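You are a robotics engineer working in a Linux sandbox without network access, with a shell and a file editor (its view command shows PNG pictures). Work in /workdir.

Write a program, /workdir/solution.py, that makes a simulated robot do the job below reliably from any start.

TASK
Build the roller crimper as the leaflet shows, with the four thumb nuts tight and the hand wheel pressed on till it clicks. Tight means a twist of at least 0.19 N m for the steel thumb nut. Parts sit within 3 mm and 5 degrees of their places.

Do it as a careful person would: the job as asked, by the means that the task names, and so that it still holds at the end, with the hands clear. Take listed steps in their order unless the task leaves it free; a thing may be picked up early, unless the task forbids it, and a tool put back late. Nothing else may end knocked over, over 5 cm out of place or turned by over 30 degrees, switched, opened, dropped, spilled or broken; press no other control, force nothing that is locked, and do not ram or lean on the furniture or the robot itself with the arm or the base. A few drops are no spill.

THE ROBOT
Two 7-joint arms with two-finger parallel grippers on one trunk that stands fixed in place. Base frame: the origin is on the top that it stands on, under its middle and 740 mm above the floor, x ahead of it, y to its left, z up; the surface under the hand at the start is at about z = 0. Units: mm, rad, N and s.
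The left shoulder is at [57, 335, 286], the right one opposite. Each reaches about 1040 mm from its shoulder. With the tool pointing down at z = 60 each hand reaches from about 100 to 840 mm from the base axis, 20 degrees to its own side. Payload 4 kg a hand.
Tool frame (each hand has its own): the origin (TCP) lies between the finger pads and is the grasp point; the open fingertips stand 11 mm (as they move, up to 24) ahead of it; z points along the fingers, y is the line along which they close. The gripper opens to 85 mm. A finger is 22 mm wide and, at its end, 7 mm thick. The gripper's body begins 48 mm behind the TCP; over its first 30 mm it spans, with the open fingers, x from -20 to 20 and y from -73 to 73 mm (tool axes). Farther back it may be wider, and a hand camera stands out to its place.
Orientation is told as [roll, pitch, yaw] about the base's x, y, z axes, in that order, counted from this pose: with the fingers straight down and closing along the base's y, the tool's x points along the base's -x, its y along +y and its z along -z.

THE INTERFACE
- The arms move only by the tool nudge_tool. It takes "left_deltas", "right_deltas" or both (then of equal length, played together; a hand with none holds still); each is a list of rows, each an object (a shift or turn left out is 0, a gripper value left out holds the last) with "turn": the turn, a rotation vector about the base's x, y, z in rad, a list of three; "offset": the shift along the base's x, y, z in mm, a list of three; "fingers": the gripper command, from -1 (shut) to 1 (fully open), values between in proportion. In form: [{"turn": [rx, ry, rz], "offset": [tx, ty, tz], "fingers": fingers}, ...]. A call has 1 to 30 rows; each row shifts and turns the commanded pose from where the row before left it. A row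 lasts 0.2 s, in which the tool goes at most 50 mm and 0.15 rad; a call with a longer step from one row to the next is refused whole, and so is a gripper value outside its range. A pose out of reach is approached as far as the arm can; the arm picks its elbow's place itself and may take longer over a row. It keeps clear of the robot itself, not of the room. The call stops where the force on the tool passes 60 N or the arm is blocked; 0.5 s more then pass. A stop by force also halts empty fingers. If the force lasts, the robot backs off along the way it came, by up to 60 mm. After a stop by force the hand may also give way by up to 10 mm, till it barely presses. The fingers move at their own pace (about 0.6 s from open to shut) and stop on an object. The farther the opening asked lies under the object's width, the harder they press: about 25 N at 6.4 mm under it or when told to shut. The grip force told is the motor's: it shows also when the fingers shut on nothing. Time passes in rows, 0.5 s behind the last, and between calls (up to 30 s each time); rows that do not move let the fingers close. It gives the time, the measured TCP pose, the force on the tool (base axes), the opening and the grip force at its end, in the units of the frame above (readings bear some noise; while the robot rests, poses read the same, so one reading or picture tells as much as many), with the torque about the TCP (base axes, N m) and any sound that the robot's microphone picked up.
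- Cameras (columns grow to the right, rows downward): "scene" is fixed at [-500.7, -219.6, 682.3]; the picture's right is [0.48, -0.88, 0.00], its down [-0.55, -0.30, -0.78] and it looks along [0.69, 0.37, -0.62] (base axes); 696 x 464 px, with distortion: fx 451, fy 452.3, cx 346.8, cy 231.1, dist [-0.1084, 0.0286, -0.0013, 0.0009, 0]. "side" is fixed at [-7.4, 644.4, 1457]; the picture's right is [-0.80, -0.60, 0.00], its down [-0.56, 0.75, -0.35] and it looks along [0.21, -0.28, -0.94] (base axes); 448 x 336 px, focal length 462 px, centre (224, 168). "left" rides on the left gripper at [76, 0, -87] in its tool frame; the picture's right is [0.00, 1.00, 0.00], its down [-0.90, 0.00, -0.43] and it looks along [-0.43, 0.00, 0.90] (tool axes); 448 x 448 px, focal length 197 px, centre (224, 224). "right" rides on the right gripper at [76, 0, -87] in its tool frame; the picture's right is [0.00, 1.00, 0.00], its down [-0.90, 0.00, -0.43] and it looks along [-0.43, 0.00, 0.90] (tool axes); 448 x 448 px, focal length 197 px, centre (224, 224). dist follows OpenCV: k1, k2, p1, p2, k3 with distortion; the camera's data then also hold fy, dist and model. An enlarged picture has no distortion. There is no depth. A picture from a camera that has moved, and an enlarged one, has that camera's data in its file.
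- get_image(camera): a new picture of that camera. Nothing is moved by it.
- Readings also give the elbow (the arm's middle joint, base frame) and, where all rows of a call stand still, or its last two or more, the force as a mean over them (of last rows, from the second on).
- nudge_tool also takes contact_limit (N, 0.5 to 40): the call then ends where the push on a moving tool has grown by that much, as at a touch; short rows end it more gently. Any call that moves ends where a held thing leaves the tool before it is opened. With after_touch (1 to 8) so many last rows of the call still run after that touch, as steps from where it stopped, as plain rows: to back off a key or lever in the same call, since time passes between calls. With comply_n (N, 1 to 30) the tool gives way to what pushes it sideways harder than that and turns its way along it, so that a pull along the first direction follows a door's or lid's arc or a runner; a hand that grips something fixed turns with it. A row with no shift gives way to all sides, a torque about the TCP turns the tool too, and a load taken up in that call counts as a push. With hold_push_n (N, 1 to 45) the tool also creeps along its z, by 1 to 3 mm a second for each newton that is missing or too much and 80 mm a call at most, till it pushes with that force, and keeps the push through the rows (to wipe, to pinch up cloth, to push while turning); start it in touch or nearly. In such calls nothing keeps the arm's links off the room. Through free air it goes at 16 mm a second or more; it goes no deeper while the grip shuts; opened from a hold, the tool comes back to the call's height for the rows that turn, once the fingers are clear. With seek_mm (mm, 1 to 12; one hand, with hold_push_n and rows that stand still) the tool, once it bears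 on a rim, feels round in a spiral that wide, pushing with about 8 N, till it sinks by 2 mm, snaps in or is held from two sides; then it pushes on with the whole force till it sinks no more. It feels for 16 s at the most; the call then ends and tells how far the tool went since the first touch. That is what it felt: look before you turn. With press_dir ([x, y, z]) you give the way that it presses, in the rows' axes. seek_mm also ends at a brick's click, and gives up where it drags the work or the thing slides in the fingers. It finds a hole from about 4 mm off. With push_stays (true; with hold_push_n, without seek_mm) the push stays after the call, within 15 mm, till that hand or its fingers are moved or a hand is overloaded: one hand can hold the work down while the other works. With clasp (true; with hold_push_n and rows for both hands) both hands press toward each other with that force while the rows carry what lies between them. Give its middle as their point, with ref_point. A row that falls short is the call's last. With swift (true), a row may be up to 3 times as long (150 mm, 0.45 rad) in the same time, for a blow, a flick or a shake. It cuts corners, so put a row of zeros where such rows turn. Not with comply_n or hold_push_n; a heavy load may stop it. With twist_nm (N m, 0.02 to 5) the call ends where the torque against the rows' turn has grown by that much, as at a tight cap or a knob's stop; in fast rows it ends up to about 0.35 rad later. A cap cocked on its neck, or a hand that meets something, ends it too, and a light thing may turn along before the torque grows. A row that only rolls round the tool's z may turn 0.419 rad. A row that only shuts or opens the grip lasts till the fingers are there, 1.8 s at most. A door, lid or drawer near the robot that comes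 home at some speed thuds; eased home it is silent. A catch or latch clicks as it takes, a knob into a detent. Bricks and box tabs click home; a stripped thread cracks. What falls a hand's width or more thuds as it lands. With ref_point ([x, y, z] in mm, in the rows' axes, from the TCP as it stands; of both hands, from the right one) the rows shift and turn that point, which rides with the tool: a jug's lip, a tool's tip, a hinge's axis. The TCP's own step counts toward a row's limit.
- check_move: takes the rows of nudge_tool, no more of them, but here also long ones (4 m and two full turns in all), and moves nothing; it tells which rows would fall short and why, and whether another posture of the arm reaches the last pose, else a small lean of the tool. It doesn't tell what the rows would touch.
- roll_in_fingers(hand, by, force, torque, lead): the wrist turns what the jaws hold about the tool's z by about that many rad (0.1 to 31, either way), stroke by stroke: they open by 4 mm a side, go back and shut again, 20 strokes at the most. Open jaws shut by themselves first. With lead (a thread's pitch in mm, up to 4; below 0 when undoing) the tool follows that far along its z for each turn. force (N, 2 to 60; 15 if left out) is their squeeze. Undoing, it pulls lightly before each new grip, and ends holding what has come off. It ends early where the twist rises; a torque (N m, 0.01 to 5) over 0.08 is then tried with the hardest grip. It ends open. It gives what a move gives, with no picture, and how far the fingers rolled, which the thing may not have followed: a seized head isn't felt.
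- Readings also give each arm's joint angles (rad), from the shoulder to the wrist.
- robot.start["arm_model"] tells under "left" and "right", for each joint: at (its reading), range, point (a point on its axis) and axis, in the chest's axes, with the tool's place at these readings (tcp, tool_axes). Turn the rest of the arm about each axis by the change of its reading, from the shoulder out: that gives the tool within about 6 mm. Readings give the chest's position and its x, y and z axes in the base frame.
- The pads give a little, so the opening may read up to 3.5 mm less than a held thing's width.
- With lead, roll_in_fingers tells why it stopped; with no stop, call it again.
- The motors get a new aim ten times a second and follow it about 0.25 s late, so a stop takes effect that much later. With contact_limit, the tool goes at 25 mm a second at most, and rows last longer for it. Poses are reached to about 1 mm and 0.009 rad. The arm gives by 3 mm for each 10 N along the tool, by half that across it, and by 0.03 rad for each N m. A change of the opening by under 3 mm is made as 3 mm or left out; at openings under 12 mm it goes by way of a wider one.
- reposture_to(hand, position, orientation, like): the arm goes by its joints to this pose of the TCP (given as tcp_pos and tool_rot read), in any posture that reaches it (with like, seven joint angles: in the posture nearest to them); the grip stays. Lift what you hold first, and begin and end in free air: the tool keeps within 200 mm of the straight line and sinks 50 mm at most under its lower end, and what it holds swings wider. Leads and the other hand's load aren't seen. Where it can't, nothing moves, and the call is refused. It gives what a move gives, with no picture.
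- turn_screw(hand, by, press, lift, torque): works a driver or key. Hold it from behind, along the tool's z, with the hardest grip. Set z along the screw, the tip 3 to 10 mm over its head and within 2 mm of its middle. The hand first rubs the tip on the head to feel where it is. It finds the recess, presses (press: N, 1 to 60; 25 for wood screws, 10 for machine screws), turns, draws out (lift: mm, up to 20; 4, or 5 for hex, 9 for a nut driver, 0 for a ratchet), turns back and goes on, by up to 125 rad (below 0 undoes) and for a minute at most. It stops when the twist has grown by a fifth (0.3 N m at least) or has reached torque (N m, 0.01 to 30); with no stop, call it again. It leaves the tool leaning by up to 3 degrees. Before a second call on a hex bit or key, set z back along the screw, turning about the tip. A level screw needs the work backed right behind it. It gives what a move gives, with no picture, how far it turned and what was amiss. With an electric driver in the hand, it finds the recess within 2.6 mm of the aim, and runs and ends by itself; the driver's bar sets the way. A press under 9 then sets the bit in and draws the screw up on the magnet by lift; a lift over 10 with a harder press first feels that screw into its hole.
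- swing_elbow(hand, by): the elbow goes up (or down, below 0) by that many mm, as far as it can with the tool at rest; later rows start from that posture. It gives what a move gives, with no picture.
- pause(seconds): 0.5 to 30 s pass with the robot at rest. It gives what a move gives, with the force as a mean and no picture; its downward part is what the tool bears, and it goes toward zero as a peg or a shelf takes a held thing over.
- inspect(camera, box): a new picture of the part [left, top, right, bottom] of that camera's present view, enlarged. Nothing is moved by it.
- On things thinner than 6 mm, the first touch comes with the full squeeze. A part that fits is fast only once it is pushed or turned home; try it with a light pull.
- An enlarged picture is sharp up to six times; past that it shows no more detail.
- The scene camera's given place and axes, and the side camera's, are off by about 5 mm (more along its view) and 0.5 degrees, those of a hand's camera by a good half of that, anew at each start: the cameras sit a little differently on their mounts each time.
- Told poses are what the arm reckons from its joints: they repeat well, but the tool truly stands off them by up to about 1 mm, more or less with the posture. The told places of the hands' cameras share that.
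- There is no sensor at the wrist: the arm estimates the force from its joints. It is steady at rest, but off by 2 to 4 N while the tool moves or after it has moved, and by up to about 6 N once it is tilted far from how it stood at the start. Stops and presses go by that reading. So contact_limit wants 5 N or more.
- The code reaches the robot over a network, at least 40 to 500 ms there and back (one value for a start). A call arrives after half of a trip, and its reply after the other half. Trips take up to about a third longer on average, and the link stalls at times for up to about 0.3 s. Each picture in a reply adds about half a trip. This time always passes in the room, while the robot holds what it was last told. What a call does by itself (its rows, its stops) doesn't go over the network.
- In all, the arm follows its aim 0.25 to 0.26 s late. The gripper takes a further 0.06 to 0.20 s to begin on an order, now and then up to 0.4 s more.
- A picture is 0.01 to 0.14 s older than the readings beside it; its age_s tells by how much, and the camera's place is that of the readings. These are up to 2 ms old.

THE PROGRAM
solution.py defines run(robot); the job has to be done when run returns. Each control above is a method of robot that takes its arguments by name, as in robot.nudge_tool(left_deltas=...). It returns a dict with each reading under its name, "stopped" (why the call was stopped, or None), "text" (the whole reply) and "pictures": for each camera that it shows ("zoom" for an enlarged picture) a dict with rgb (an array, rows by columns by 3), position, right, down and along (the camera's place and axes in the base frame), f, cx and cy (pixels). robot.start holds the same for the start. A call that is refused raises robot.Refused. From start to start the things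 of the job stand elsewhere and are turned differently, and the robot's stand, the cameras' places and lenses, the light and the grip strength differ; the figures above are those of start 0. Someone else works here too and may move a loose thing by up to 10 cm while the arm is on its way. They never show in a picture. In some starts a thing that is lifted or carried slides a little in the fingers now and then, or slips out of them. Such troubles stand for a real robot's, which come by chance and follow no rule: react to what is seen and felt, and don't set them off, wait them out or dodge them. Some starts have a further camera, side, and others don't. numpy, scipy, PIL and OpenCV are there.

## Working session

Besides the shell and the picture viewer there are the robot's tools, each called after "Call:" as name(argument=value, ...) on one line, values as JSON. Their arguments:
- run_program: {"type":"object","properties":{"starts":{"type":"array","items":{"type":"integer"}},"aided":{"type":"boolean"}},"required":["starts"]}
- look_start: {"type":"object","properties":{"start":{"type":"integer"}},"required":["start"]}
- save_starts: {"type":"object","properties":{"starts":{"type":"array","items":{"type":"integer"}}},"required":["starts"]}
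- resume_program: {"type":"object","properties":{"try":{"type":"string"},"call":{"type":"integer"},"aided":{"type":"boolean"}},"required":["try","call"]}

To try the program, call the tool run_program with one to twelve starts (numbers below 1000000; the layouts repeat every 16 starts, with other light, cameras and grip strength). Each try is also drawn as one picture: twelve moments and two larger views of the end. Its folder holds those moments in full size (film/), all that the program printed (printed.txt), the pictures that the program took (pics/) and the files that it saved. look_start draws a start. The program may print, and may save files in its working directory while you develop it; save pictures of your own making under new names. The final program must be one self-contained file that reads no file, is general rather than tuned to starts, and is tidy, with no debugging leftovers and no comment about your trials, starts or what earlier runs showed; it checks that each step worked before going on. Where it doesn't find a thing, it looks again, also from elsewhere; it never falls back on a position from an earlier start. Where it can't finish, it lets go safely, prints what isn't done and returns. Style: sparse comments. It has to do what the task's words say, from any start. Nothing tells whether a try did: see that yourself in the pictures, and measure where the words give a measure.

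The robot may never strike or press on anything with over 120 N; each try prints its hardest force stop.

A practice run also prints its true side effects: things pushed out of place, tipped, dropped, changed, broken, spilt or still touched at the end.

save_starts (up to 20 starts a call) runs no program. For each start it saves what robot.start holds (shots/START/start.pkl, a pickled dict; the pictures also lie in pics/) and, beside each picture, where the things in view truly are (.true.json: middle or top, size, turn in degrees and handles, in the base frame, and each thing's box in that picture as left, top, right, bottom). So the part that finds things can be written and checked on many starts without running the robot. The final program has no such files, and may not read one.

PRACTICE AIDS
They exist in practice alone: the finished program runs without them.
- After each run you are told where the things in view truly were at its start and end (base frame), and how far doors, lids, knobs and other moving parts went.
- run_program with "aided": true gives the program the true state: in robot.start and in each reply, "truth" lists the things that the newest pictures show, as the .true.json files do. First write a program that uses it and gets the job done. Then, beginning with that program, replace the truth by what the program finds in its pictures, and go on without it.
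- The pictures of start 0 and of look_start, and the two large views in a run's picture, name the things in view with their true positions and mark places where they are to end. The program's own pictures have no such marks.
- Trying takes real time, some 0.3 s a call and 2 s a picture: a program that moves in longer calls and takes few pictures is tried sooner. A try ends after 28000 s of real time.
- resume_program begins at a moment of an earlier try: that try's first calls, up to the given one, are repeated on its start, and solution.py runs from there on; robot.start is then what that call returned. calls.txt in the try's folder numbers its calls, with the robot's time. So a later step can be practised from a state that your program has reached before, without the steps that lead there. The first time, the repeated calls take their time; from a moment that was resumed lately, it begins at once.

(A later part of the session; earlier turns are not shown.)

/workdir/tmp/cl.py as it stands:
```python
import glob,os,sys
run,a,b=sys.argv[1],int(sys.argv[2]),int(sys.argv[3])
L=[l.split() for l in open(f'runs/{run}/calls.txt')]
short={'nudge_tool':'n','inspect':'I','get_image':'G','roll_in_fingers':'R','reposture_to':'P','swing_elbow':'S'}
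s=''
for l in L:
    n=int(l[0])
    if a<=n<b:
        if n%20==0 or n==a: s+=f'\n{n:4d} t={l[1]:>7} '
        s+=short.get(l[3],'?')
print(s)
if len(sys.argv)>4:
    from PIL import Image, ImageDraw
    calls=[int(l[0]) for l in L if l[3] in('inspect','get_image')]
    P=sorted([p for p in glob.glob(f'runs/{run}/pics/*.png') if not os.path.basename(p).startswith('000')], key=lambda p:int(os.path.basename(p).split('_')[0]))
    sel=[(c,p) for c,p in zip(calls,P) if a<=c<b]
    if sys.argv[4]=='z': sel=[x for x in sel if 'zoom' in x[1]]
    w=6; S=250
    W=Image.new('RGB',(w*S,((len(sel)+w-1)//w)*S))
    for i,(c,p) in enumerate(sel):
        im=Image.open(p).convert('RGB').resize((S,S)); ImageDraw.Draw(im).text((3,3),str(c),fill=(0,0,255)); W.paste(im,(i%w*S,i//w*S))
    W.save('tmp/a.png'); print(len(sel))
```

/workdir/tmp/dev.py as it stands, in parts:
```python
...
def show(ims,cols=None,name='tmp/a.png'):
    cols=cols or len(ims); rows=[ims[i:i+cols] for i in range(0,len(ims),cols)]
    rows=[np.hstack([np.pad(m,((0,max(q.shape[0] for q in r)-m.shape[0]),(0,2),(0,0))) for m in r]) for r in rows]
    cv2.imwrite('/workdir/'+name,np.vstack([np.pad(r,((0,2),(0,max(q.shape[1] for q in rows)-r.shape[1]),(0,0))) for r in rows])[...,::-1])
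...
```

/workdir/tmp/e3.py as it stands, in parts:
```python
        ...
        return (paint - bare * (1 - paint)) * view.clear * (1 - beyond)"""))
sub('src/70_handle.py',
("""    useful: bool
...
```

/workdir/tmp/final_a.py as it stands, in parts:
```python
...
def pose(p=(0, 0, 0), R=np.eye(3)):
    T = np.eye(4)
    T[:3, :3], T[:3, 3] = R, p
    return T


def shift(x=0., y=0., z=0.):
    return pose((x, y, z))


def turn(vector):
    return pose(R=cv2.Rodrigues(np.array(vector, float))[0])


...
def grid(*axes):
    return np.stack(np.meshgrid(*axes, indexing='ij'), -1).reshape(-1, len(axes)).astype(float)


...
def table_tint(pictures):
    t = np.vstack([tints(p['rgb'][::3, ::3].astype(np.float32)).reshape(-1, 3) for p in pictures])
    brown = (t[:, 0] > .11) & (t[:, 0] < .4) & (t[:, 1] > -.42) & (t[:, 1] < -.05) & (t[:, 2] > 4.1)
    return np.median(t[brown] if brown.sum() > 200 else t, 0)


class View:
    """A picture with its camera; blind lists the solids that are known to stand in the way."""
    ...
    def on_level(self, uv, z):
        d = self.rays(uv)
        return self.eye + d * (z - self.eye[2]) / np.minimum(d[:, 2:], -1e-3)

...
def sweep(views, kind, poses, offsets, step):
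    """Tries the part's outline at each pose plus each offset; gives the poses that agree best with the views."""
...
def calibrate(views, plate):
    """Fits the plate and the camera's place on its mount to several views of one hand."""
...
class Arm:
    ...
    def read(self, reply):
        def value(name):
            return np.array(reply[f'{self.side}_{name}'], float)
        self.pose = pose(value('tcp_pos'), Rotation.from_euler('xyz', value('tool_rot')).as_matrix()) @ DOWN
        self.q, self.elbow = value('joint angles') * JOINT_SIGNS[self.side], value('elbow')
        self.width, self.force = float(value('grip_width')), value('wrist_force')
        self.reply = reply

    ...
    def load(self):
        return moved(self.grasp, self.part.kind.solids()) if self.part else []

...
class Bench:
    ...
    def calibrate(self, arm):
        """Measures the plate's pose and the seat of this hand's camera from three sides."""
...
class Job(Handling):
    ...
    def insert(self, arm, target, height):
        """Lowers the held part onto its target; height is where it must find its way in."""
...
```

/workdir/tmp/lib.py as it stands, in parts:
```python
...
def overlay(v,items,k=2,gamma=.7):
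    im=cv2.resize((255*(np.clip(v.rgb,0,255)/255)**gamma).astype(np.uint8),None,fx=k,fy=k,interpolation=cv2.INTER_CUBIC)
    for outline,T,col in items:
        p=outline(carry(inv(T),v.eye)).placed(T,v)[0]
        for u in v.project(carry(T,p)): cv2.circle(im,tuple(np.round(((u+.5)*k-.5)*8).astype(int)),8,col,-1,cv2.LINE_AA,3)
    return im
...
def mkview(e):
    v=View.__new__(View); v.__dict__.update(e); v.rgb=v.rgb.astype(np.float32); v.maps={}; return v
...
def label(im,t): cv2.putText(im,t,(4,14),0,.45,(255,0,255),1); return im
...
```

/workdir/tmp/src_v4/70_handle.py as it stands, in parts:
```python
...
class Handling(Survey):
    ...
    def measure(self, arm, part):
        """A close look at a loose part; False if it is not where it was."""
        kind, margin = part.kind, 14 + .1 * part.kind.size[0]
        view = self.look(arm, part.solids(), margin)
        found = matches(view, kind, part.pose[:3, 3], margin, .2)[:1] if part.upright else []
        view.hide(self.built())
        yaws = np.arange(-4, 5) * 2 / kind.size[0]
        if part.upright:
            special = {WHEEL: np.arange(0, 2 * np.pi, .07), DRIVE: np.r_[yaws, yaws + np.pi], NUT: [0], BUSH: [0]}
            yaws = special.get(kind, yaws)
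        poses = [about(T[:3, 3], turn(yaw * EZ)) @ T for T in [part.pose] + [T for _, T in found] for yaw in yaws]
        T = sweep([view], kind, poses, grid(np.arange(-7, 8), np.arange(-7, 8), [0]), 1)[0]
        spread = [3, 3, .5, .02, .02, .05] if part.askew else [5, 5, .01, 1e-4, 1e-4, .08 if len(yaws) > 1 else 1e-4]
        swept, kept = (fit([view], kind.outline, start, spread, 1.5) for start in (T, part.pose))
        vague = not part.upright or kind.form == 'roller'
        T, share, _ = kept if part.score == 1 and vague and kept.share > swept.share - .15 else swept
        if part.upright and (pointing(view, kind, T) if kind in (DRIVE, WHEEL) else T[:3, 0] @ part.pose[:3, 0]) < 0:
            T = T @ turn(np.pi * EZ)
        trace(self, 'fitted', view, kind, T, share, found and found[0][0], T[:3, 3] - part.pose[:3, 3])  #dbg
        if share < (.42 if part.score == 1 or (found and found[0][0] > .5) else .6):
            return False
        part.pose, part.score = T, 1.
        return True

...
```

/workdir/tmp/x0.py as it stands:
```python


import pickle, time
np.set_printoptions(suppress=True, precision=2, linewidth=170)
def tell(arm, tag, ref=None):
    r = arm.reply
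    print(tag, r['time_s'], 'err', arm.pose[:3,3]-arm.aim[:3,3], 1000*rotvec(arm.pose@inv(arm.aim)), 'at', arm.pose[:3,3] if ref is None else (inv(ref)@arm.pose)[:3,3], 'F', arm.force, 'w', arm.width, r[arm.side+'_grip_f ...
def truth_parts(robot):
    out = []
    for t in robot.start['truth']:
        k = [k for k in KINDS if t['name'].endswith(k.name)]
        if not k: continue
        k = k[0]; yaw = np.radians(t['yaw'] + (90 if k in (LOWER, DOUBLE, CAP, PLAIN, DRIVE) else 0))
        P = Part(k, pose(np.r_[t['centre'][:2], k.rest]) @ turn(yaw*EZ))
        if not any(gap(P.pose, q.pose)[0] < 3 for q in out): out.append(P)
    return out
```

```bash
cd /workdir && cat src/40_find.py; cat tmp/t11.py
```

```text
# ---------------------------------------------------------------- finding things

def find_plate(views):
    """The plate's rough pose from any pictures, or None."""
    cell, xs, ys = 4, np.arange(-200, 900, 4), np.arange(-700, 700, 4)
    points = np.c_[grid(xs, ys), np.full(len(xs) * len(ys), PLATE_TOP)]
    green = sum(v.shows('green', points) for v in views)
    brown = sum(v.shows('table', points) for v in views)
    evidence = ((green - brown) / np.maximum(green + brown, 1)).reshape(len(xs), -1).astype(np.float32)
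    offsets = grid(*[np.arange(-190, 191, cell)] * 2)
    best = (0, None)
    for yaw in np.radians(np.arange(0, 180, 2)):
        beyond = (np.abs(offsets @ turn(yaw * EZ)[:2, :2]) - [145, 75]).max(1)
        kernel = (beyond < 0) / (beyond < 0).sum() - ((beyond > 0) & (beyond < 24)) / 3000
        score = cv2.matchTemplate(evidence, kernel.reshape(96, 96).astype(np.float32), cv2.TM_CCORR)
        i, j = np.unravel_index(score.argmax(), score.shape)
        if score[i, j] > best[0]:
            best = score[i, j], shift(xs[i] + 190, ys[j] + 190) @ turn(yaw * EZ)
    if best[0] < .6:
        return None
    marks = grid(np.arange(-46, 47, 2), np.arange(-74, -40, 2), [PLATE_TOP])
    options = [best[1], best[1] @ turn(np.pi * EZ)]
    yellow = [sum(v.shows('mark', carry(T, marks)).mean() for v in views) for T in options]
    return options[np.argmax(yellow)] if max(yellow) > max(.05, 2 * min(yellow)) else None


def calibrate(views, plate):
    """Fits the plate and the camera's place on its mount to several views of one hand."""
    x = np.zeros(9 + 6 * len(views))
    spread = np.r_[15, 15, .08, [3] * 3, [.007] * 3, np.tile([.35] * 3 + [.001] * 3, len(views))]
    stiffness = np.diag(1 / spread ** 2)
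    for reach in (6, 6, 4, 3, 2, 1, .6, 0, 0):
        A, b, shares = stiffness.copy(), -stiffness @ x, []
        for i, view in enumerate(views):
            own = slice(9 + 6 * i, 15 + 6 * i)
            a, c, met, weights = edge_equations(
                view, plate_outline,
                lambda y: (plate @ shift(y[0], y[1]) @ turn(y[2] * EZ), view.told @ twist(y[3:9] + y[own])),
                x, max(reach * view.scale(plate[:3, 3]), 1.5), [*range(9), *range(own.start, own.stop)])
            A, b = A + a, b + c
            shares.append(met @ weights / max(weights.sum(), 60))
        x += np.linalg.solve(A, b)
    return plate @ shift(x[0], x[1]) @ turn(x[2] * EZ), twist(x[3:9]), np.median(shares)


def find_leaflet(views, plate):
    """Pose of the middle of the leaflet's lower edge, or None."""
    w = LEAFLET_SIZE[0] / 2
    up = np.array([0, np.cos(LEAFLET_SLOPE), np.sin(LEAFLET_SLOPE)])
    along, rise = np.linspace(6 - w, w - 6, 21), np.linspace(8, 100, 8)
    paper = np.array([x * EX + 7 * up for x in along] + [s * (w - 6) * EX + r * up for s in (-1, 1) for r in rise])
    around = np.array([(x, -7, 0) for x in along] + [s * (w + 7) * EX + r * up for s in (-1, 1) for r in rise])

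    def scores(options):
        total, seen = 0, 1e-3
        for view in views:
            inner, outer = (np.vstack([carry(T, p) for T in options]) for p in (paper, around))
            both = view.sees(inner) & view.sees(outer)
            step = view.sample(view.colours['white'], view.project(inner)) - \
                view.sample(view.colours['white'], view.project(outer))
            total = total + (step * both).reshape(len(options), -1).sum(1)
            seen = seen + both.reshape(len(options), -1).sum(1)
        return total / np.maximum(seen, 30)

    best = plate @ shift(y=190)
    for x, y, yaw in ((np.arange(-100, 101, 12), np.arange(-80, 81, 7), np.arange(-.12, .13, .04)),
                      (np.arange(-15, 16, 3), np.arange(-8, 9, 2), np.arange(-.03, .04, .01))):
        options = [best @ shift(a, b) @ turn(c * EZ) for a, b, c in grid(x, y, yaw)]
        found = scores(options)
        best = options[found.argmax()]
    return best if found.max() > .3 else None


def leaflet_solids(T):
    w, h = LEAFLET_SIZE
    return moved(T @ turn(LEAFLET_SLOPE * EX), [box((0, h / 2, -100), (w / 2 + 3, h / 2 + 3, 104))])


def find_table(views, plate):
    """The table's least and greatest x and y in the plate's frame."""
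    steps = np.arange(-1000, 1001, 10)
    points = carry(plate, grid(steps, steps, [0]))
    brown = sum(view.shows('table', points) > .5 for view in views).reshape(len(steps), -1) > 0
    seen = sum(view.sample(view.clear, view.project(points)) for view in views).reshape(len(steps), -1) > 0
    edges = []
    for on, known, across in ((brown, seen, np.abs(steps) < 300), (brown.T, seen.T, np.abs(steps) < 550)):
        off = steps[(on[:, across].sum(1) < .25 * known[:, across].sum(1)) & (known[:, across].mean(1) > .2)]
        edges.append([max(off[off < -300], default=-700), min(off[off > 300], default=700)])
    return np.array(edges, float).T


def matches(view, kind, near, reach, least=.4):
    """Places within reach of near where the part's silhouette fits its colour, as (score, pose)."""
    cell = np.interp(max(kind.size), [16, 70, 220], [1, 1.6, 2.5])
    lean = norm((view.eye - near)[:2]) / (view.eye[2] - near[2])
    n = int((norm(kind.half[:2]) + kind.half[2] * min(lean, 2) * 1.3 + 8) / cell)
    m = n + int(reach / cell)
    points = near + cell * grid(np.arange(-m, m + 1), np.arange(-m, m + 1), [0])
    evidence = view.shows(kind.colour, points, .35).reshape(2 * m + 1, -1)
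    yaws = [0] if kind.form == 'ring' else np.arange(0, np.pi, np.pi / (60 if kind.size[0] > 100 else 30))
    corners, scores = hull_points(kind.solids()[0]), []
    blur = int(2 * max(4, 2.5 / view.scale(near)) / cell) | 1
    for yaw in yaws:
        rays = carry(pose(near) @ turn(yaw * EZ), corners) - view.eye
        flat = (view.eye + rays * (near[2] - view.eye[2]) / rays[:, 2:] - near)[:, 1::-1] / cell + n
        inside = np.zeros((2 * n + 1, 2 * n + 1), np.uint8)
        cv2.fillConvexPoly(inside, cv2.convexHull(np.round(16 * flat).astype(np.int32)), 1, shift=4)
        band = cv2.dilate(inside, np.ones((blur + 2, blur + 2), np.uint8)) - cv2.dilate(inside, None)
        inside = cv2.erode(inside, None)
        kernel = inside / max(inside.sum(), 1) - band / max(band.sum(), 1)
        scores.append(cv2.matchTemplate(evidence, kernel.astype(np.float32), cv2.TM_CCORR))
    best, which = np.max(scores, 0), np.argmax(scores, 0)
    peaks = (best > least) & (best == cv2.dilate(best, np.ones((int(24 / cell) | 1,) * 2, np.uint8)))
    return sorted(((float(best[i, j]), pose(near + cell * np.array([i + n - m, j + n - m, 0])) @
                    turn(yaws[which[i, j]] * EZ)) for i, j in np.argwhere(peaks)), key=lambda found: -found[0])


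def sightings(view, kind, allowed):
    """Every place where the view seems to show this kind of part; allowed tells which points may hold one."""
    mask = (view.colours[kind.colour] * view.clear > .5).astype(np.uint8)
    uv = np.argwhere(mask)[:, ::-1]
    points = view.on_level(uv, kind.rest)
    wrong = ~allowed(points)
    mask[uv[wrong, 1], uv[wrong, 0]] = 0
    count, labels = cv2.connectedComponents(cv2.morphologyEx(mask, cv2.MORPH_CLOSE, np.ones((3, 3), np.uint8)))
    found = []
    for label in range(1, count):
        blob = points[(labels[uv[:, 1], uv[:, 0]] == label) & ~wrong]
        if len(blob) < 12:
            continue
        extent, middle = np.ptp(blob, axis=0).max(), (blob.min(0) + blob.max(0)) / 2
        area = len(blob) / view.scale(middle) ** 2 / (kind.size[0] * kind.size[1])
        if area > .25 and .4 * max(kind.size) < extent < 2 * max(kind.size) + 90:
            found += matches(view, kind, middle, 10 + abs(extent - kind.size[0]) / 2)
    return found


def pointing(view, kind, T):
    """Above zero if the drive roller's stub, or the wheel's red face, is at the +x end of this pose."""
    if kind is WHEEL:
        side = np.sign(carry(inv(T), view.eye)[0])
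        face = carry(T, grid([side * kind.half[0]], np.arange(-9, 10, 2), np.arange(-9, 10, 2)))
        return side * (view.shows('red', face).mean() - .15)
    ends = [carry(T, s * grid(np.arange(139, 153), np.arange(-3, 4), [0])) for s in (1, -1)]
    bare = [view.shows('table', end, .5).mean() + view.shows('green', end).mean() for end in ends]
    return bare[1] - bare[0]


class Carving:
    """For the space round a point: how far the views agree that a part's colour is there (1) or nothing is (-1)."""

    def __init__(self, views, evidence, kind, point, ground):
        self.cell = np.interp(kind.size[0], (16, 70, 220), (1, 2, 3))
        across = np.arange(-1, 1, self.cell / (20 + kind.size[0])) * (20 + kind.size[0])
        axes = point[0] + across, point[1] + across, np.arange(-2 * self.cell, 165, self.cell)
        self.points = grid(*axes)
        values = np.mean([view.sample(cv2.GaussianBlur(image, (0, 0), .5 * self.cell * view.scale(point)),
                                      view.project(self.points)) for view, image in zip(views, evidence)], 0)
        likely = np.flatnonzero(values > -.5)
        values[likely[distance(ground, self.points[likely]) < -1]] = -1
        self.values = values.reshape([len(axis) for axis in axes])
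        frame, half, radius = kind.solids()[0]
        body = grid(*[np.linspace(1 - h, h - 1, 9 if h > 30 else 4) for h in half])
        if radius:
            body[:, :2] *= (np.abs(body[:, :2]).max(1) / norm(body[:, :2], axis=1))[:, None]
        self.body = carry(frame, body)

    def fill(self, poses):
        """How well the part's body agrees with the carving at each pose."""
        points = self.body @ np.swapaxes(poses[..., :3, :3], -1, -2) + poses[..., None, :3, 3]
        cells = np.moveaxis(np.round((points - self.points[0]) / self.cell).astype(int), -1, 0)
        return self.values.flat[np.ravel_multi_index(cells, self.values.shape, 'clip')].mean(-1)

    def search(self):
        """Poses with a good fill, the best first, climbed to from random ones."""
        dice, length = np.random.default_rng(0), norm(self.body, axis=1).max()
        weights = np.exp(10. * self.values.ravel())
        poses = np.tile(np.eye(4), (9000, 1, 1))
        poses[:, :3, 3] = self.points[dice.choice(len(weights), len(poses), p=weights / weights.sum())]
        angles = dice.uniform(-np.pi, np.pi, (len(poses), 3))
        angles[:, 1] *= dice.choice((0, .1, .5), len(poses))
        poses[:, :3, :3] = Rotation.from_euler('xyz', angles).as_matrix()
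        poses = poses[np.argsort(-self.fill(poses))[:120]]
        for step in np.geomspace(.2 * length, .2 * self.cell, 30):
            spins = dice.normal(0, [.25, .7 * step / length, .7 * step / length], (20, len(poses), 3))
            trials = np.tile(poses, (len(spins) + 1, 1, 1, 1))
            trials[1:, :, :3, :3] @= Rotation.from_rotvec(spins.reshape(-1, 3)).as_matrix().reshape(*spins.shape, 3)
            trials[1:, :, :3, 3] += dice.normal(0, step, spins.shape) * dice.random(spins.shape) ** 2
            poses = trials[self.fill(trials).argmax(0), np.arange(len(poses))]
        kept = []
        for T in poses[np.argsort(-self.fill(poses))]:
            if all(gap(T, S)[0] > 4 + .15 * length or (length > 35 and abs(T[:3, 0] @ S[:3, 0]) < .98) for S in kept):
                kept.append(T)
        return kept


def attitudes(kind, T):
    """The poses that a carving may not tell from T."""
    if kind.form == 'bar':
        return [T @ turn(roll * EX) for roll in CLOCK]
    if kind.form == 'roller':
        return [T, T @ turn(np.pi * EZ)]
    return [pose(T[:3, 3]) @ turn(yaw * EZ) @ turn(pitch * EY) @ turn(np.pi / 2 * np.cross(kind.axis, EZ))
            for pitch in np.linspace(0, np.pi, 13)
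            for yaw in np.linspace(0, 2 * np.pi, int(24 * np.sin(pitch)) + 1, endpoint=False)]


def shafts(views, kind, T):
    """How much steel the views show where a roller at this pose has its two shafts."""
    ends = [carry(T, side * grid(np.arange(115, 134, 3), (-2, 2), (-2, 2))) for side in (1, -1)]
    return np.mean([np.sort([view.shows('steel', end, .3).mean() for view in views])[-2:] for end in ends])


def locate(views, evidence, kind, point, ground, source, former=None):
    """The part of this kind that the views show near a point; ground is what it may lie on.

    A part that looks the same either way up is taken to have tipped away from the point source.
    In doubt, one that had a former pose is taken to be there still.
    """
    def judged(T, askew):
        spread = [3, 3, 3, .2, .2, .2] if askew else [3, 3, .15, 1e-4, 1e-4, .1]
        T = fit(views, kind.outline, T, spread, 1.2 if kind.form == 'roller' else 2.5).pose
        fits = [fit([view], kind.outline, T, [.5] * 3 + [.003] * 3, .5, rounds=2) for view in views]
        enough = .7 * sum(kind.outline(carry(inv(T), view.eye)).weight for view in views)
        share = .3 + sum((f.share - .3) * f.weight for f in fits) / max(sum(f.weight for f in fits), enough)
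        colour = (carving.fill(T) + shafts(views, kind, T)) / 2 if kind.form == 'roller' else carving.fill(T)
        loose = ramp(spacing(ground, beads(moved(T, kind.solids()))), 5, 25)
        part = Part(kind, kind.tidy(T), (1 - trust) * share + trust * colour - .15 * loose - .05 * askew, askew)
        part.info = share, carving.fill(T), colour  #dbg
        return part

    def merit(part):
        away = unit((part.pose[:3, 3] - source) * [1, 1, 0])
        return part.score + .02 * part.pose[2, 2] + .01 * part.pose[:3, 2] @ away

    trust = .5 if kind.form == 'roller' else .15 if kind is NUT else .25
    carving, found = Carving(views, evidence, kind, point, ground), []
    step = np.interp(kind.size[0], (16, 70), (1.2, 1.8))
    across = step * np.arange(-3, 4)
    along = np.arange(-24, 25, 8) if kind.size[0] > 100 else [0]
    levels = (0, PLATE_TOP, kind.rest - kind.half[2]) if kind.cradled else (0, PLATE_TOP)
    for rough in carving.search()[:4]:
        if kind.form == 'roller':
            rough = max((rough @ shift(x) for x in along), key=lambda T: shafts(views, kind, T) + carving.fill(T))
        poses = attitudes(kind, rough)
        flats = [flat for T in poses for flat in (kind.laid(T, level) for level in levels)
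                 if gap(flat, T)[0] < 12 and gap(flat, T)[1] < (.35 if kind.form == 'bar' else .13)]
        found += [judged(T, True) for T in sweep(views, kind, poses, grid(across, across, across - step), step)[:6]]
        if flats:
            found += [judged(T, False) for T in sweep(views, kind, flats, grid(across, across, [0]), step)[:10]]
    best = max(found, key=merit)
    best = max([best] + [judged(kind.laid(best.pose, level), False) for level in levels], key=merit)
    best = max((judged(best.pose @ turn(np.pi * v), best.askew) for v in (0 * EX, EX, EY, EZ)), key=merit)
    still = former and judged(former.pose, former.askew)
    return still if still and still.score > best.score - .08 else best
import os
# usage: t11.py run[:i,j,..] ...   re-runs identify on saved cases; pictures in tmp/a.png
exec(open('/workdir/tmp/lib.py').read()); exec(open('/workdir/tmp/dbg.py').read())
def trace(*a): pass
def load(c):
    r=R(); r.start=start(2); b=Job(r); restore(b,c['state'])
    vs=[mkview(dict(v,blind=list(v['blind']),rgb=cv2.imdecode(np.frombuffer(v['png'],np.uint8),1))) for v in c['views']]
    return b,vs
if __name__=='__main__':
  ims=[]; W=int(os.environ.get('W',220))
  for a in sys.argv[1:]:
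    r,_,sel=a.partition(':'); C=pickle.load(open(f'/workdir/runs/{r}/cases.pkl','rb'))
    for i in (map(int,sel.split(',')) if sel else range(len(C))):
        c=C[i]; b,vs=load(c); k=KN[c['kind']]; t=time.time(); ev=[b.evidence(v,k) for v in vs]
        p=b.identify(k,vs,c['point'],c['source'])
        tr=[np.array(x['centre'],float) for x in (c['truth'] or []) if k.name in x['name']]
        err=min((p.pose[:3,3]-x for x in tr),key=norm).round(1) if tr else ''
        print(r,i,k.name[:8],'%.2f'%p.score,np.round(p.info,2),p.pose[:3,3].round(1),p.pose[2,:3].round(2),'askew'*p.askew,err,('old %.2f'%c['old'][0],c['old'][1][:3,3].round()) if 'old' in c else '','%.0fs'%(time.time()-t),flush=True)
        for v,e in zip(vs,ev):
            im=overlay(v,[(k.outline,p.pose,(0,255,0))],W/v.size[0],.85); e=cv2.resize(e,im.shape[1::-1])
            cv2.drawContours(im,cv2.findContours((e>.5).astype(np.uint8),cv2.RETR_LIST,cv2.CHAIN_APPROX_NONE)[0],-1,(255,0,255),1)
            ims.append(label(im,f'{r[-2:]}:{i} {p.score:.2f}'))
  show(ims[:60],1340//W)
```

```bash
cd /workdir && cat tmp/lib.py; cat tmp/drop.py; cat tmp/quick.py; python3 tmp/cl.py 039_start112 1 60; ls runs/*/cases.pkl | wc -l
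```

```text
import sys,time,glob; sys.path.insert(0,'/workdir/tmp')
from dev import *
exec(''.join(open(f).read() for f in sorted(glob.glob('/workdir/src/*.py'))))
np.set_printoptions(suppress=True,precision=2,linewidth=170)
def start(i): return pickle.load(open(f'/workdir/shots/{i}/start.pkl','rb'))
def truth(i):
    d={}
    for f in glob.glob(f'/workdir/shots/{i}/pics/*.true.json'):
        for t in json.load(open(f))['things']: d[(t['name'],tuple(t['centre']))]=t
    return list(d.values())
KINDS=list(SEATS); KN={k.name:k for k in [*KINDS,CRADLE,SADDLE]}
def logview(e,mount=None):
    return View(e,e['tint'],e['mount'] if mount is None else mount,moved(e['tcp'],fingers(e['width'])))
def overlay(v,items,k=2,gamma=.7):
    im=cv2.resize((255*(np.clip(v.rgb,0,255)/255)**gamma).astype(np.uint8),None,fx=k,fy=k,interpolation=cv2.INTER_CUBIC)
    for outline,T,col in items:
        p=outline(carry(inv(T),v.eye)).placed(T,v)[0]
        for u in v.project(carry(T,p)): cv2.circle(im,tuple(np.round(((u+.5)*k-.5)*8).astype(int)),8,col,-1,cv2.LINE_AA,3)
    return im
def ol(kind): return lambda eye: part_outline(kind,eye)
class R: pass
def mkview(e):
    v=View.__new__(View); v.__dict__.update(e); v.rgb=v.rgb.astype(np.float32); v.maps={}; return v
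def true_parts(i):
    r=R(); r.start={'truth':truth(i)}; g=dict(globals()); exec(open('/workdir/tmp/x0.py').read(),g); return g['truth_parts'](r)
def survey(path):
    i=int(path.split('start')[1]); r=R(); r.start=start(i); b=Survey(r)
    b.plate,b.edges,b.fixtures,log=pickle.load(open(path+'/views.pkl','rb'))
    return i,b,[mkview(e) for e in log]
def boxes(im,v,parts,k=1,col=(255,0,255)):
    for p in parts:
        if v.sees(p.pose[None,:3,3])[0]:
            u=(v.project(hull_points(p.solids()[0]))*k).astype(np.int32); cv2.polylines(im,[cv2.convexHull(u)],True,col,1)
            cv2.putText(im,p.kind.name.split()[0][:3]+'%.2f'%p.score,tuple(map(int,u.max(0))),0,.35,(0,0,255))
    return im
def getlog(path):
    L=pickle.load(open(path+'/log.pkl','rb'))
    for e in L:
        e['v']=mkview(dict(e['view'],rgb=cv2.imdecode(np.frombuffer(L[e['src']]['png'],np.uint8),1)))
    return L
def label(im,t): cv2.putText(im,t,(4,14),0,.45,(255,0,255),1); return im
def cmap(v,c): return np.repeat((255*v.colours[c]*(.5+.5*v.clear))[...,None],3,2).astype(np.uint8)


_deliver = Job.deliver
def _dropping(self, arm, seat, spin):
    kind = arm.part.kind
    done = self.__dict__.setdefault('done', set(DONE))
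    rng = np.random.default_rng(int(abs(self.robot.start['left_tcp_pos'][0] * 10)) + list(SEATS).index(kind) + SEED)
    if kind.name in done or rng.random() > CHANCE:
        return _deliver(self, arm, seat, spin)
    done.add(kind.name)
    mode = rng.choice(MODES)
    T = arm.aim
    if mode == 'plate':
        p = carry(self.plate, (rng.uniform(-130, 130), rng.uniform(-70, 70), 200 + kind.half[2]))
        self.travel(arm, facing(arm.side, p, rng.uniform(-1, 1)))
    elif mode == 'seat':
        goal = self.plate @ seat @ spin @ inv(arm.grasp)
        self.travel(arm, shift(z=STUD_TOP + 28 - seat[2, 3] + kind.half[2]) @ goal)
        if kind is not WHEEL:
            self.in_hand(arm)
            goal = self.sight_plate(arm) @ seat @ spin @ inv(arm.grasp)
            arm.line(shift(*rng.normal(0, .7, 2), entry(kind, seat) + rng.uniform(3, 20)) @ goal)
    else:
        arm.line(shift(z=25) @ arm.aim)
    if mode != 'seat':
        T = arm.aim @ turn(np.r_[rng.uniform(-.6, .6), rng.uniform(-.7, .7) if kind.size[0] < 100 else rng.uniform(-.25, .25), 0])
        if self.room(arm, [T], 60, self.scenery()) > 10: arm.line(T)
    print('HARNESS lets go', kind.name, mode, arm.held[:3, 3])
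    arm.let_go(14)
    raise Astray('let go ' + kind.name + ' ' + mode, arm.held[:3, 3])
Job.deliver = _dropping
DONE, SEED, CHANCE, MODES = (), 0, .5, ['lift', 'lift', 'plate', 'seat']


Job.tighten = lambda self, arm, target, rise: None

   1 t=    1.2 nPnPnnInInInnInInSI
  20 t=   70.8 nGnGnnInnnnnnnIInnnn
  40 t=  128.8 nnnInSnInnnnnnnnnnnI
36
```

```bash
cd /workdir && cat > tmp/t15.py <<'E'
exec(open('/workdir/tmp/lib.py').read())
import os
def tally(v,T,spread):
    over = shift(*3.6*T[:3,2]*[1,1,0]) @ T @ turn(np.pi*EX)
    out=[]
    for S in (T,over):
        S=sweep([v],NUT,[S],grid(np.arange(-3,4),np.arange(-3,4),[0]),1)[0] if S is over else S
        f=fit([v],NUT.outline,S,spread,1.5); out.append(f)
    return out
rows=[];ims=[]
for r in sorted(glob.glob('/workdir/runs/0[2-4]*/log.pkl')):
    try: L=pickle.load(open(r,'rb'))
    except Exception: continue
    for i,e in enumerate(L):
        if e['tag']=='fitted' and e['kind']=='thumb nut' and 'src' in e and e['info'][0]>.4:
            v=mkview(dict(e['view'],rgb=cv2.imdecode(np.frombuffer(L[e['src']]['png'],np.uint8),1)))
            T=e['T']; a,b=tally(v,T,[5,5,.01,1e-4,1e-4,.08 if abs(T[2,2])<.9 else 1e-4])
            sa,sb=((f.share-.5)*f.weight for f in (a,b))
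            rows.append((r.split('/')[3],i,round(T[2,2],1),a.share,a.weight,b.share,b.weight,sa,sb,v,a,b))
print(len(rows))
rows.sort(key=lambda x:x[7]-x[8])
for x in rows[:24]:
    print(x[:3],np.round(x[3:9],2))
    v=x[9]; ims.append(label(overlay(v,[(NUT.outline,x[10].pose,(0,255,0)),(NUT.outline,x[11].pose,(255,0,255))],220/v.size[0],.85),f'{x[7]:.0f} {x[8]:.0f}'))
print(np.percentile([x[7]-x[8] for x in rows],[5,25,50,75]))
print([round(x[7]-x[8]) for x in rows if x[2]<.9])
show(ims,6)
E
python3 tmp/t15.py
```

```text
186
('026_start9', 119, np.float64(0.0)) [ 0.75 30.    0.7  30.    7.4   6.01]
('026_start9', 229, np.float64(0.0)) [ 0.71 30.    0.64 30.    6.25  4.29]
('034_start2', 769, np.float64(-1.0)) [  0.57 113.6    0.55  82.8    8.25   4.12]
('035_start61', 101, np.float64(-0.0)) [ 0.87 31.6   0.68 31.6  11.83  5.7 ]
('035_start57', 82, np.float64(1.0)) [  0.68  82.     0.55 112.    15.1    6.11]
('034_start2', 770, np.float64(0.0)) [  0.66 113.6    0.6   82.8   18.1    8.27]
('026_start9', 239, np.float64(-0.0)) [  0.68  82.8    0.49 113.6   14.9   -1.08]
('036_start72', 101, np.float64(1.0)) [  0.64  82.4    0.45 112.    11.8   -5.83]
('034_start2', 771, np.float64(-0.0)) [  0.61  82.4    0.42 112.4    9.47  -9.19]
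('035_start55', 77, np.float64(1.0)) [  0.76  80.     0.52 109.2   20.8    1.68]
('033_start8', 19, np.float64(1.0)) [  0.69  82.4    0.45 112.4   15.44  -5.56]
('026_start9', 271, np.float64(-0.0)) [  0.65  82.     0.41 112.    12.22  -9.63]
('035_start61', 103, np.float64(-0.0)) [  0.72  82.     0.46 112.    18.18  -3.97]
('035_start61', 102, np.float64(-0.0)) [  0.68  82.     0.42 112.4   14.55  -9.16]
('035_start55', 65, np.float64(1.0)) [  0.77  81.2    0.48 111.2   22.3   -1.75]
('036_start72', 117, np.float64(1.0)) [ 0.81 70.    0.47 94.   21.5  -2.66]
('036_start56', 85, np.float64(1.0)) [  0.67  82.4    0.4  112.4   14.4  -10.81]
('040_start121', 98, np.float64(1.0)) [  0.66  82.     0.38 112.    13.4  -13.38]
('035_start55', 64, np.float64(1.0)) [  0.77  81.6    0.46 111.6   21.9   -4.93]
('036_start76', 62, np.float64(1.0)) [  0.76  80.8    0.43 110.4   20.7   -7.46]
('025_start9', 104, np.float64(1.0)) [  0.71  81.6    0.4  111.6   16.8  -11.47]
('036_start56', 89, np.float64(1.0)) [  0.67  82.4    0.37 112.    13.6  -15.03]
('026_start9', 185, np.float64(1.0)) [  0.73  82.     0.41 112.    18.8  -10.07]
('040_start112', 118, np.float64(1.0)) [  0.71  82.8    0.4  113.6   17.63 -11.28]
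[19.59 34.03 38.37 41.74]
[1, 2, 4, 6, 10, 16, 19, 22, 22, 24]
```

View /workdir/tmp/a.png

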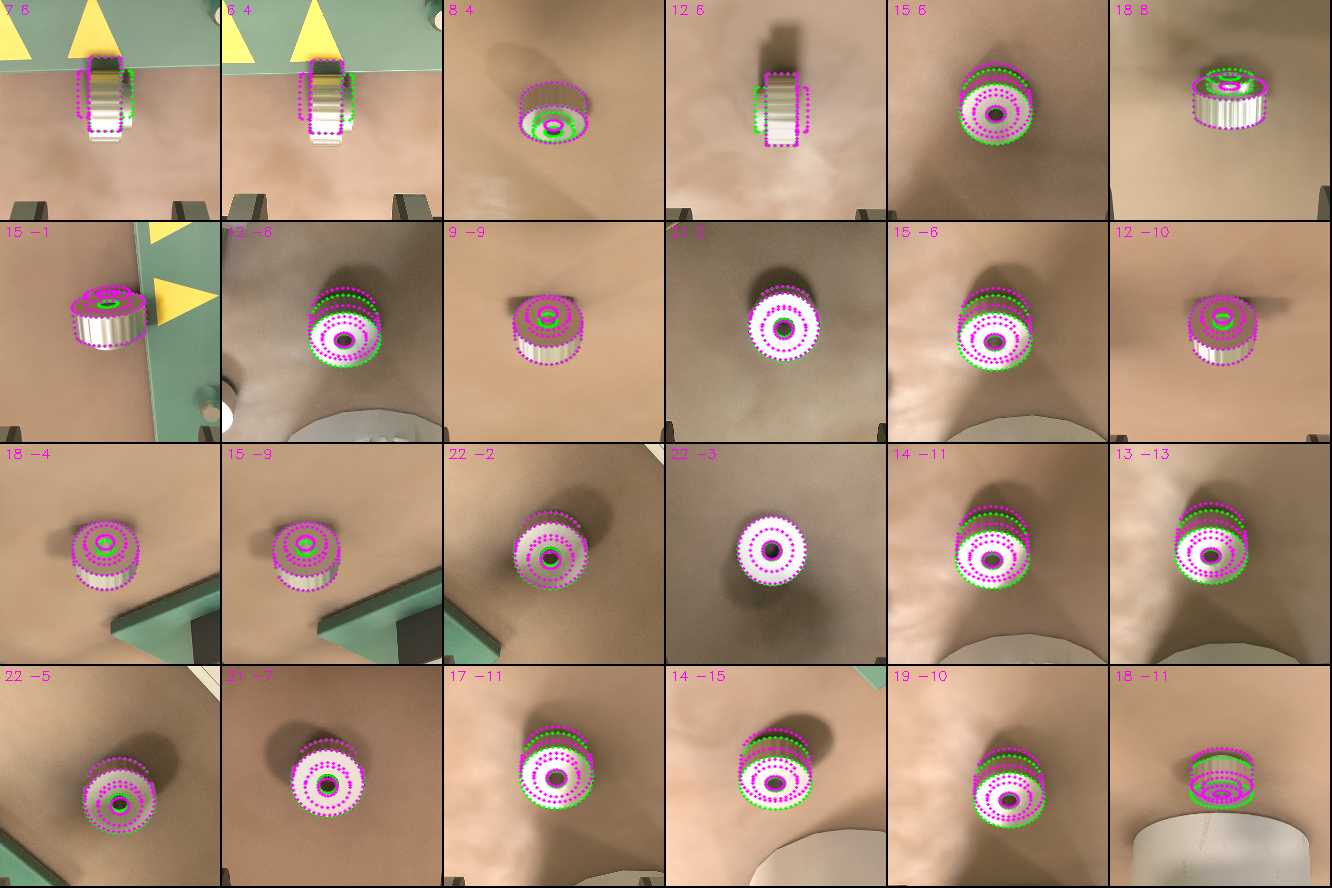

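```bash
cd /workdir && cat > tmp/t16.py <<'E'
exec(open('/workdir/tmp/lib.py').read())
import os
from PIL import Image
def pics(run):
    L=[l.split() for l in open(f'/workdir/runs/{run}/calls.txt')]
    calls=[int(l[0]) for l in L if l[3] in('inspect','get_image')]
    P=sorted([p for p in glob.glob(f'/workdir/runs/{run}/pics/*.png') if not os.path.basename(p).startswith('000')], key=lambda p:int(os.path.basename(p).split('_')[0]))
    def get(c):
        p=P[calls.index(c)]; d=json.load(open(p[:-3]+'json')); d['rgb']=np.array(Image.open(p).convert('RGB')); return d
    return get,calls
get,calls=pics('039_start112')
print(calls[:8])
plate=shift(366,129)@turn(-3*np.pi/4*EZ)
tint=table_tint([get(calls[6])])
mounts=[]
for cs in (calls[:3],calls[3:6]):
    vs=[View(get(c),tint) for c in cs]; p,m,s=calibrate(vs,plate); print(p[:3,3],m[:3,3],s); mounts.append(m)
ims=[]
def tally(v,T,spread):
    over = shift(*3.6*T[:3,2]*[1,1,0]) @ T @ turn(np.pi*EX)
    return [fit([v],NUT.outline,sweep([v],NUT,[S],grid(np.arange(-3,4),np.arange(-3,4),[0]),1)[0],spread,1.5) for S in (T,over)]
for c,edge in ((353,1),(369,0),(448,0),(463,0),(466,0),(471,0),(484,1),(496,0),(345,1),(348,1),(351,1)):
    v=View(get(c),tint,mounts[0])
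    z=12.5 if edge else 7
    p=v.on_level(v.size[None]/2,z)[0]
    poses=[pose(p)@turn(a*EZ)@turn(np.pi/2*EY) for a in np.arange(0,2*np.pi,.08)] if edge else [pose(p)]
    T=sweep([v],NUT,poses,grid(np.arange(-9,10),np.arange(-9,10),[0]),1)[0]
    a,b=tally(v,T,[5,5,.01,1e-4,1e-4,.08 if edge else 1e-4])
    sa,sb=((f.share-.5)*f.weight for f in (a,b))
    print(c,np.round([a.share,a.weight,b.share,b.weight,sa,sb],2))
    ims.append(label(overlay(v,[(NUT.outline,a.pose,(0,255,0)),(NUT.outline,b.pose,(255,0,255))],330/v.size[0],.85),f'{c} {sa:.0f} {sb:.0f}'))
show(ims,4)
E
python3 tmp/t16.py
```

```text
[7, 9, 11, 14, 16, 19, 21, 23]
[366.55 127.95   0.  ] [ 2.61 -1.69 -1.28] 0.9873119077872002
[366.27 128.02   0.  ] [-0.01  0.73 -2.18] 0.9843797406589392
353 [  0.73 112.     0.61  82.4   25.84   9.08]
369 [  0.44  80.8    0.74 110.8   -5.06  26.31]
448 [  0.47  81.2    0.71 111.2   -2.42  23.78]
463 [  0.63  81.6    0.75 111.6   10.49  28.33]
466 [  0.56  81.6    0.74 111.6    5.15  26.78]
471 [  0.41  82.4    0.62 113.2   -7.3   13.15]
484 [  0.71  82.     0.5  112.4   17.1    0.55]
496 [  0.75  81.2    0.45 110.8   20.2   -5.09]
345 [  0.61 113.2    0.68  82.8   12.76  15.15]
348 [ 0.74 31.6   0.66 31.6   7.55  5.2 ]
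351 [  0.73 113.2    0.66  82.8   25.76  13.22]
```

View /workdir/tmp/a.png

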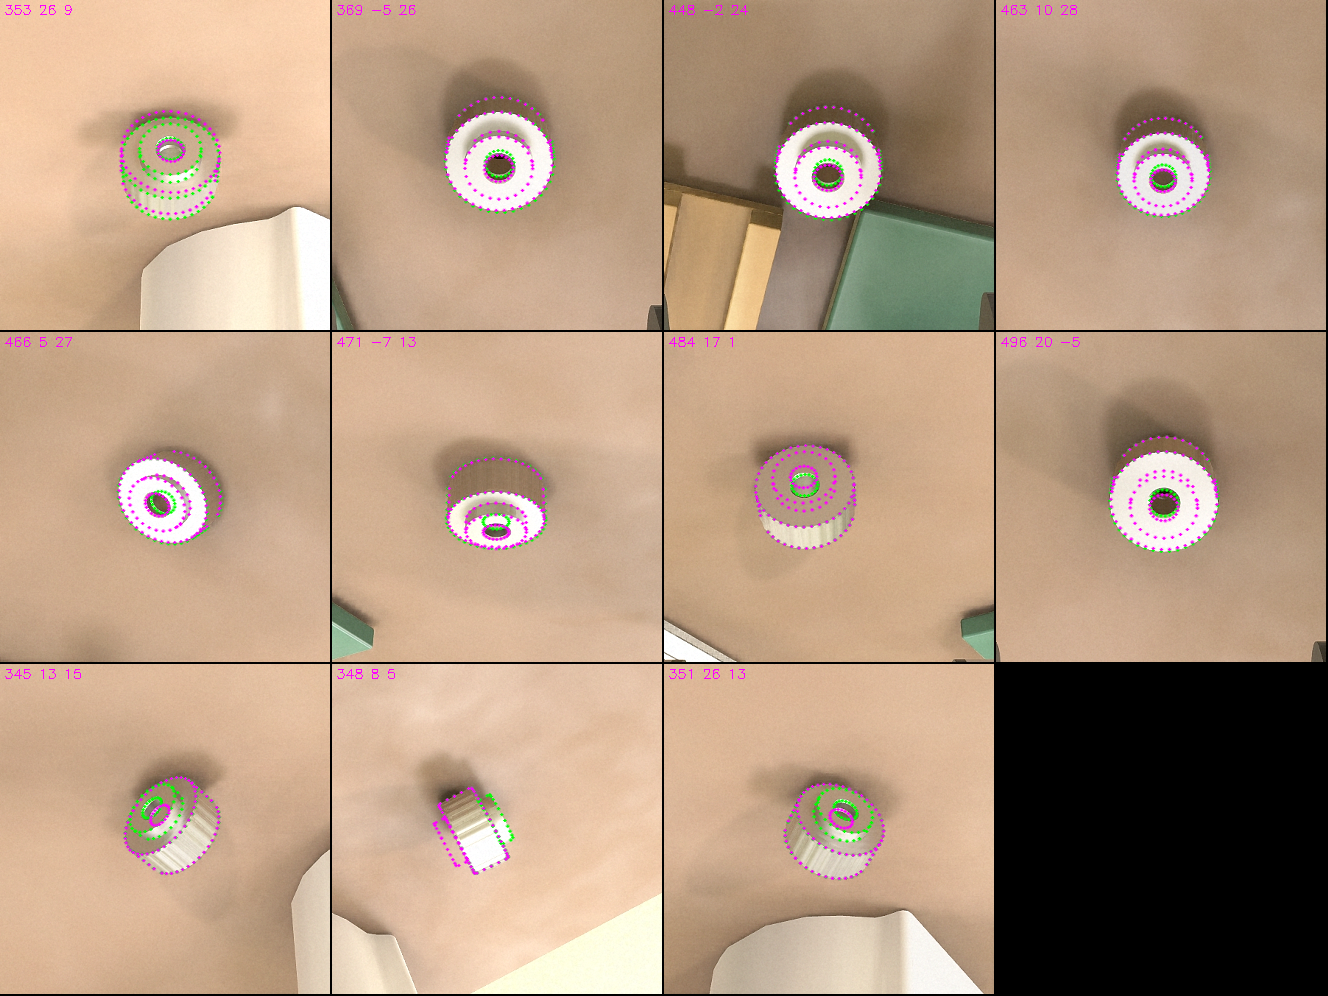

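```bash
cd /workdir && cat > tmp/t17.py <<'E'
exec(open('/workdir/tmp/lib.py').read())
rows=[];ims=[]
for r in sorted(glob.glob('/workdir/runs/0[2-4]*/log.pkl')):
    try: L=pickle.load(open(r,'rb'))
    except Exception: continue
    for i,e in enumerate(L):
        if e['tag']=='fitted' and e['kind'] in (LOWER.name,CAP.name) and 'src' in e and e['info'][0]>.4:
            k=KN[e['kind']]
            v=mkview(dict(e['view'],rgb=cv2.imdecode(np.frombuffer(L[e['src']]['png'],np.uint8),1)))
            T=e['T']; a,b=(fit([v],k.outline,S,[5,5,.01,1e-4,1e-4,.08],1.5) for S in (T,T@turn(np.pi*EX)))
            sa,sb=((f.share-.5)*f.weight for f in (a,b))
            rows.append((r.split('/')[3],i,round(T[2,2],1),a.share,a.weight,b.share,b.weight,sa,sb,v,a,b,k))
print(len(rows))
rows.sort(key=lambda x:x[7]-x[8])
for x in rows[:18]:
    print(x[:3],np.round(x[3:9],2))
    v=x[9]; ims.append(label(overlay(v,[(x[12].outline,x[10].pose,(0,255,0))],220/v.size[0],.85),f'{x[7]:.0f} {x[8]:.0f}'))
print(np.percentile([x[7]-x[8] for x in rows],[5,25,50,75]))
show(ims,6)
E
python3 tmp/t17.py
```

```text
308
('028_start7', 8, np.float64(1.0)) [  0.93 176.3    0.98 168.3   76.15  81.15]
('034_start11', 11, np.float64(1.0)) [  0.7  176.3    0.74 168.3   35.05  39.65]
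('036_start75', 1, np.float64(1.0)) [  0.9  176.3    0.95 168.3   71.15  75.15]
('036_start76', 2, np.float64(1.0)) [  0.9  176.3    0.94 168.3   70.85  74.45]
('035_start55', 8, np.float64(1.0)) [  0.9  176.3    0.93 168.3   70.15  73.15]
('040_start112', 16, np.float64(1.0)) [  0.84 144.     0.88 136.    49.5   52.  ]
('029_start7', 21, np.float64(1.0)) [  0.9  176.3    0.93 168.3   71.15  73.15]
('023_start5', 6, np.float64(1.0)) [  0.91 176.3    0.95 168.3   73.15  75.15]
('020_start3', 1, np.float64(1.0)) [  0.75 176.3    0.77 168.3   44.65  45.65]
('026_start2', 21, np.float64(1.0)) [  0.88 176.3    0.9  168.3   66.84  66.9 ]
('025_start11', 1, np.float64(1.0)) [  0.91 176.3    0.93 168.3   73.15  73.15]
('034_start10', 16, np.float64(1.0)) [  0.9  176.3    0.92 168.3   71.15  71.15]
('035_start48', 9, np.float64(1.0)) [  0.91 176.3    0.93 168.3   72.15  72.15]
('026_start4', 10, np.float64(1.0)) [  0.92 176.3    0.93 168.3   73.85  73.15]
('026_start9', 9, np.float64(1.0)) [  0.84 176.3    0.85 168.3   59.85  59.05]
('036_start69', 9, np.float64(1.0)) [  0.85 176.3    0.86 168.3   61.15  60.15]
('026_start9', 15, np.float64(1.0)) [  0.91 176.3    0.93 168.3   73.15  72.09]
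('023_start4', 1, np.float64(1.0)) [  0.84 176.3    0.84 168.3   59.35  58.05]
[ 1.02  6.    9.   14.  ]
```

View /workdir/tmp/a.png

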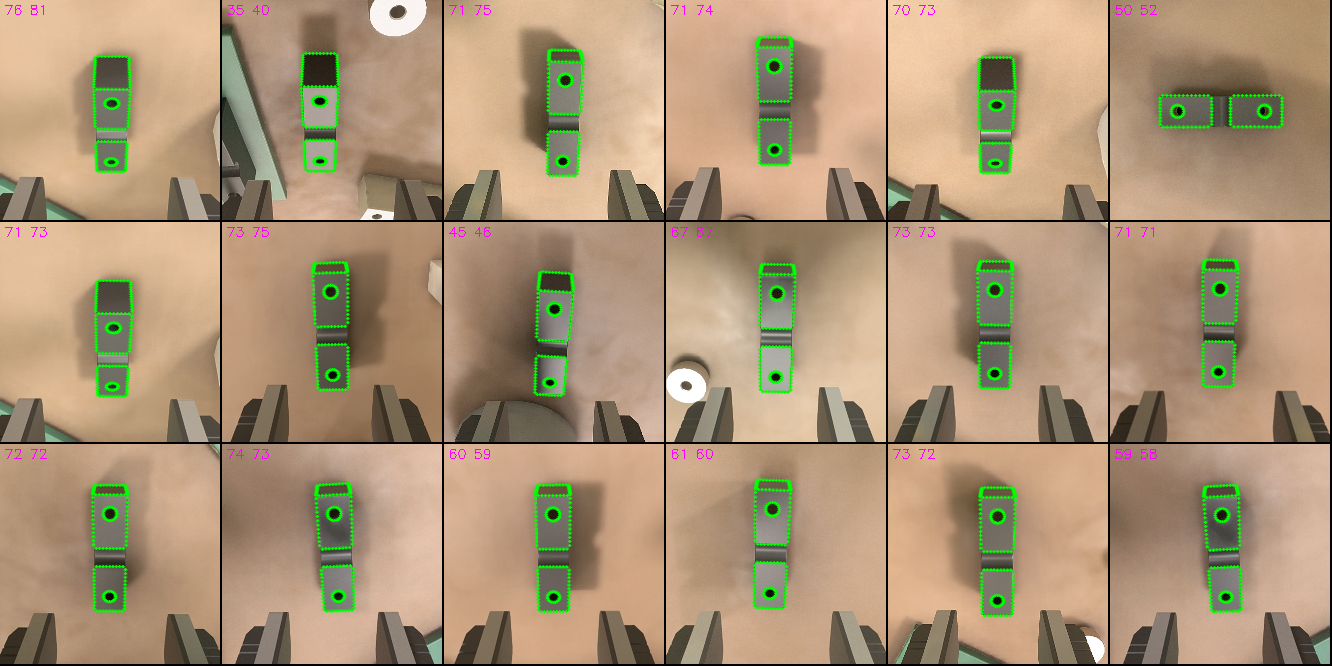

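```bash
cd /workdir && python3 - <<'E'
import sys; sys.path.insert(0,'tmp')
p='src/40_find.py'; s=open(p).read()
s=s.replace('''class Carving:
''','''def either_way_up(view, found, spread):
    """This fit of a nut, or that of the nut turned over if it accounts for clearly more of the view's edges."""
    T = shift(*3.6 * found.pose[:2, 2]) @ found.pose @ turn(np.pi * EX)
    other = fit([view], NUT.outline, sweep([view], NUT, [T], grid(*[np.arange(-3, 4)] * 2, [0]), 1)[0], spread, 1.5)
    return other if (other.share - .5) * other.weight > (found.share - .5) * found.weight + 5 else found


class Carving:
''',1)
open(p,'w').write(s)
p='src/70_handle.py'; s=open(p).read()
s=s.replace('''        T, share, _ = kept if part.score == 1 and vague and kept.share > swept.share - .15 else swept
''','''        best = kept if part.score == 1 and vague and kept.share > swept.share - .15 else swept
        T, share, _ = either_way_up(view, best, spread) if kind is NUT else best
''',1)
open(p,'w').write(s)
E
cat > tmp/t18.py <<'E'
__name__='x'
exec(open('/workdir/tmp/t11.py').read())
ims=[];rows=[]
for r in sorted(glob.glob('/workdir/runs/0[2-4]*/log.pkl')):
    try: L=pickle.load(open(r,'rb'))
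    except Exception: continue
    i=0
    while i<len(L):
        e=L[i]
        if e['tag']=='examine' and e['kind'] in (LOWER.name,CAP.name) and 'src' in e:
            grp=[]
            while i<len(L) and L[i]['tag']=='examine' and np.allclose(L[i]['T'],e['T']): grp.append(L[i]); i+=1
            if e['info'][1]<.55: continue
            k=KN[e['kind']]
            vs=[mkview(dict(g['view'],rgb=cv2.imdecode(np.frombuffer(L[g['src']]['png'],np.uint8),1))) for g in grp]
            sc=[]
            for S in (e['T'],e['T']@turn(np.pi*EX)):
                fits=[fit([v],k.outline,S,[.5]*3+[.003]*3,.5,rounds=2) for v in vs]
                sc.append(sum(f.share*f.weight for f in fits)/sum(f.weight for f in fits))
            rows.append((sc[0]-sc[1],r.split('/')[3],k,vs,e['T'],sc))
        else: i+=1
rows.sort(key=lambda x:x[0])
print(len(rows),np.round([x[0] for x in rows],3))
for x in rows[:8]:
    print(x[1],x[2].name,x[4][2,:3])
    for v in (x[3]*2)[:3]: ims.append(label(overlay(v,[(x[2].outline,x[4],(0,255,0))],220/v.size[0],.85),f'{x[0]:.3f}'))
show(ims,6)
E
python3 tmp/t18.py
```

```text
Traceback (most recent call last):
  File "/workdir/tmp/t18.py", line 13, in <module>
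    if e['info'][1]<.55: continue
       ^^^^^^^^^^^^^^^^
TypeError: '<' not supported between instances of 'tuple' and 'float'
```

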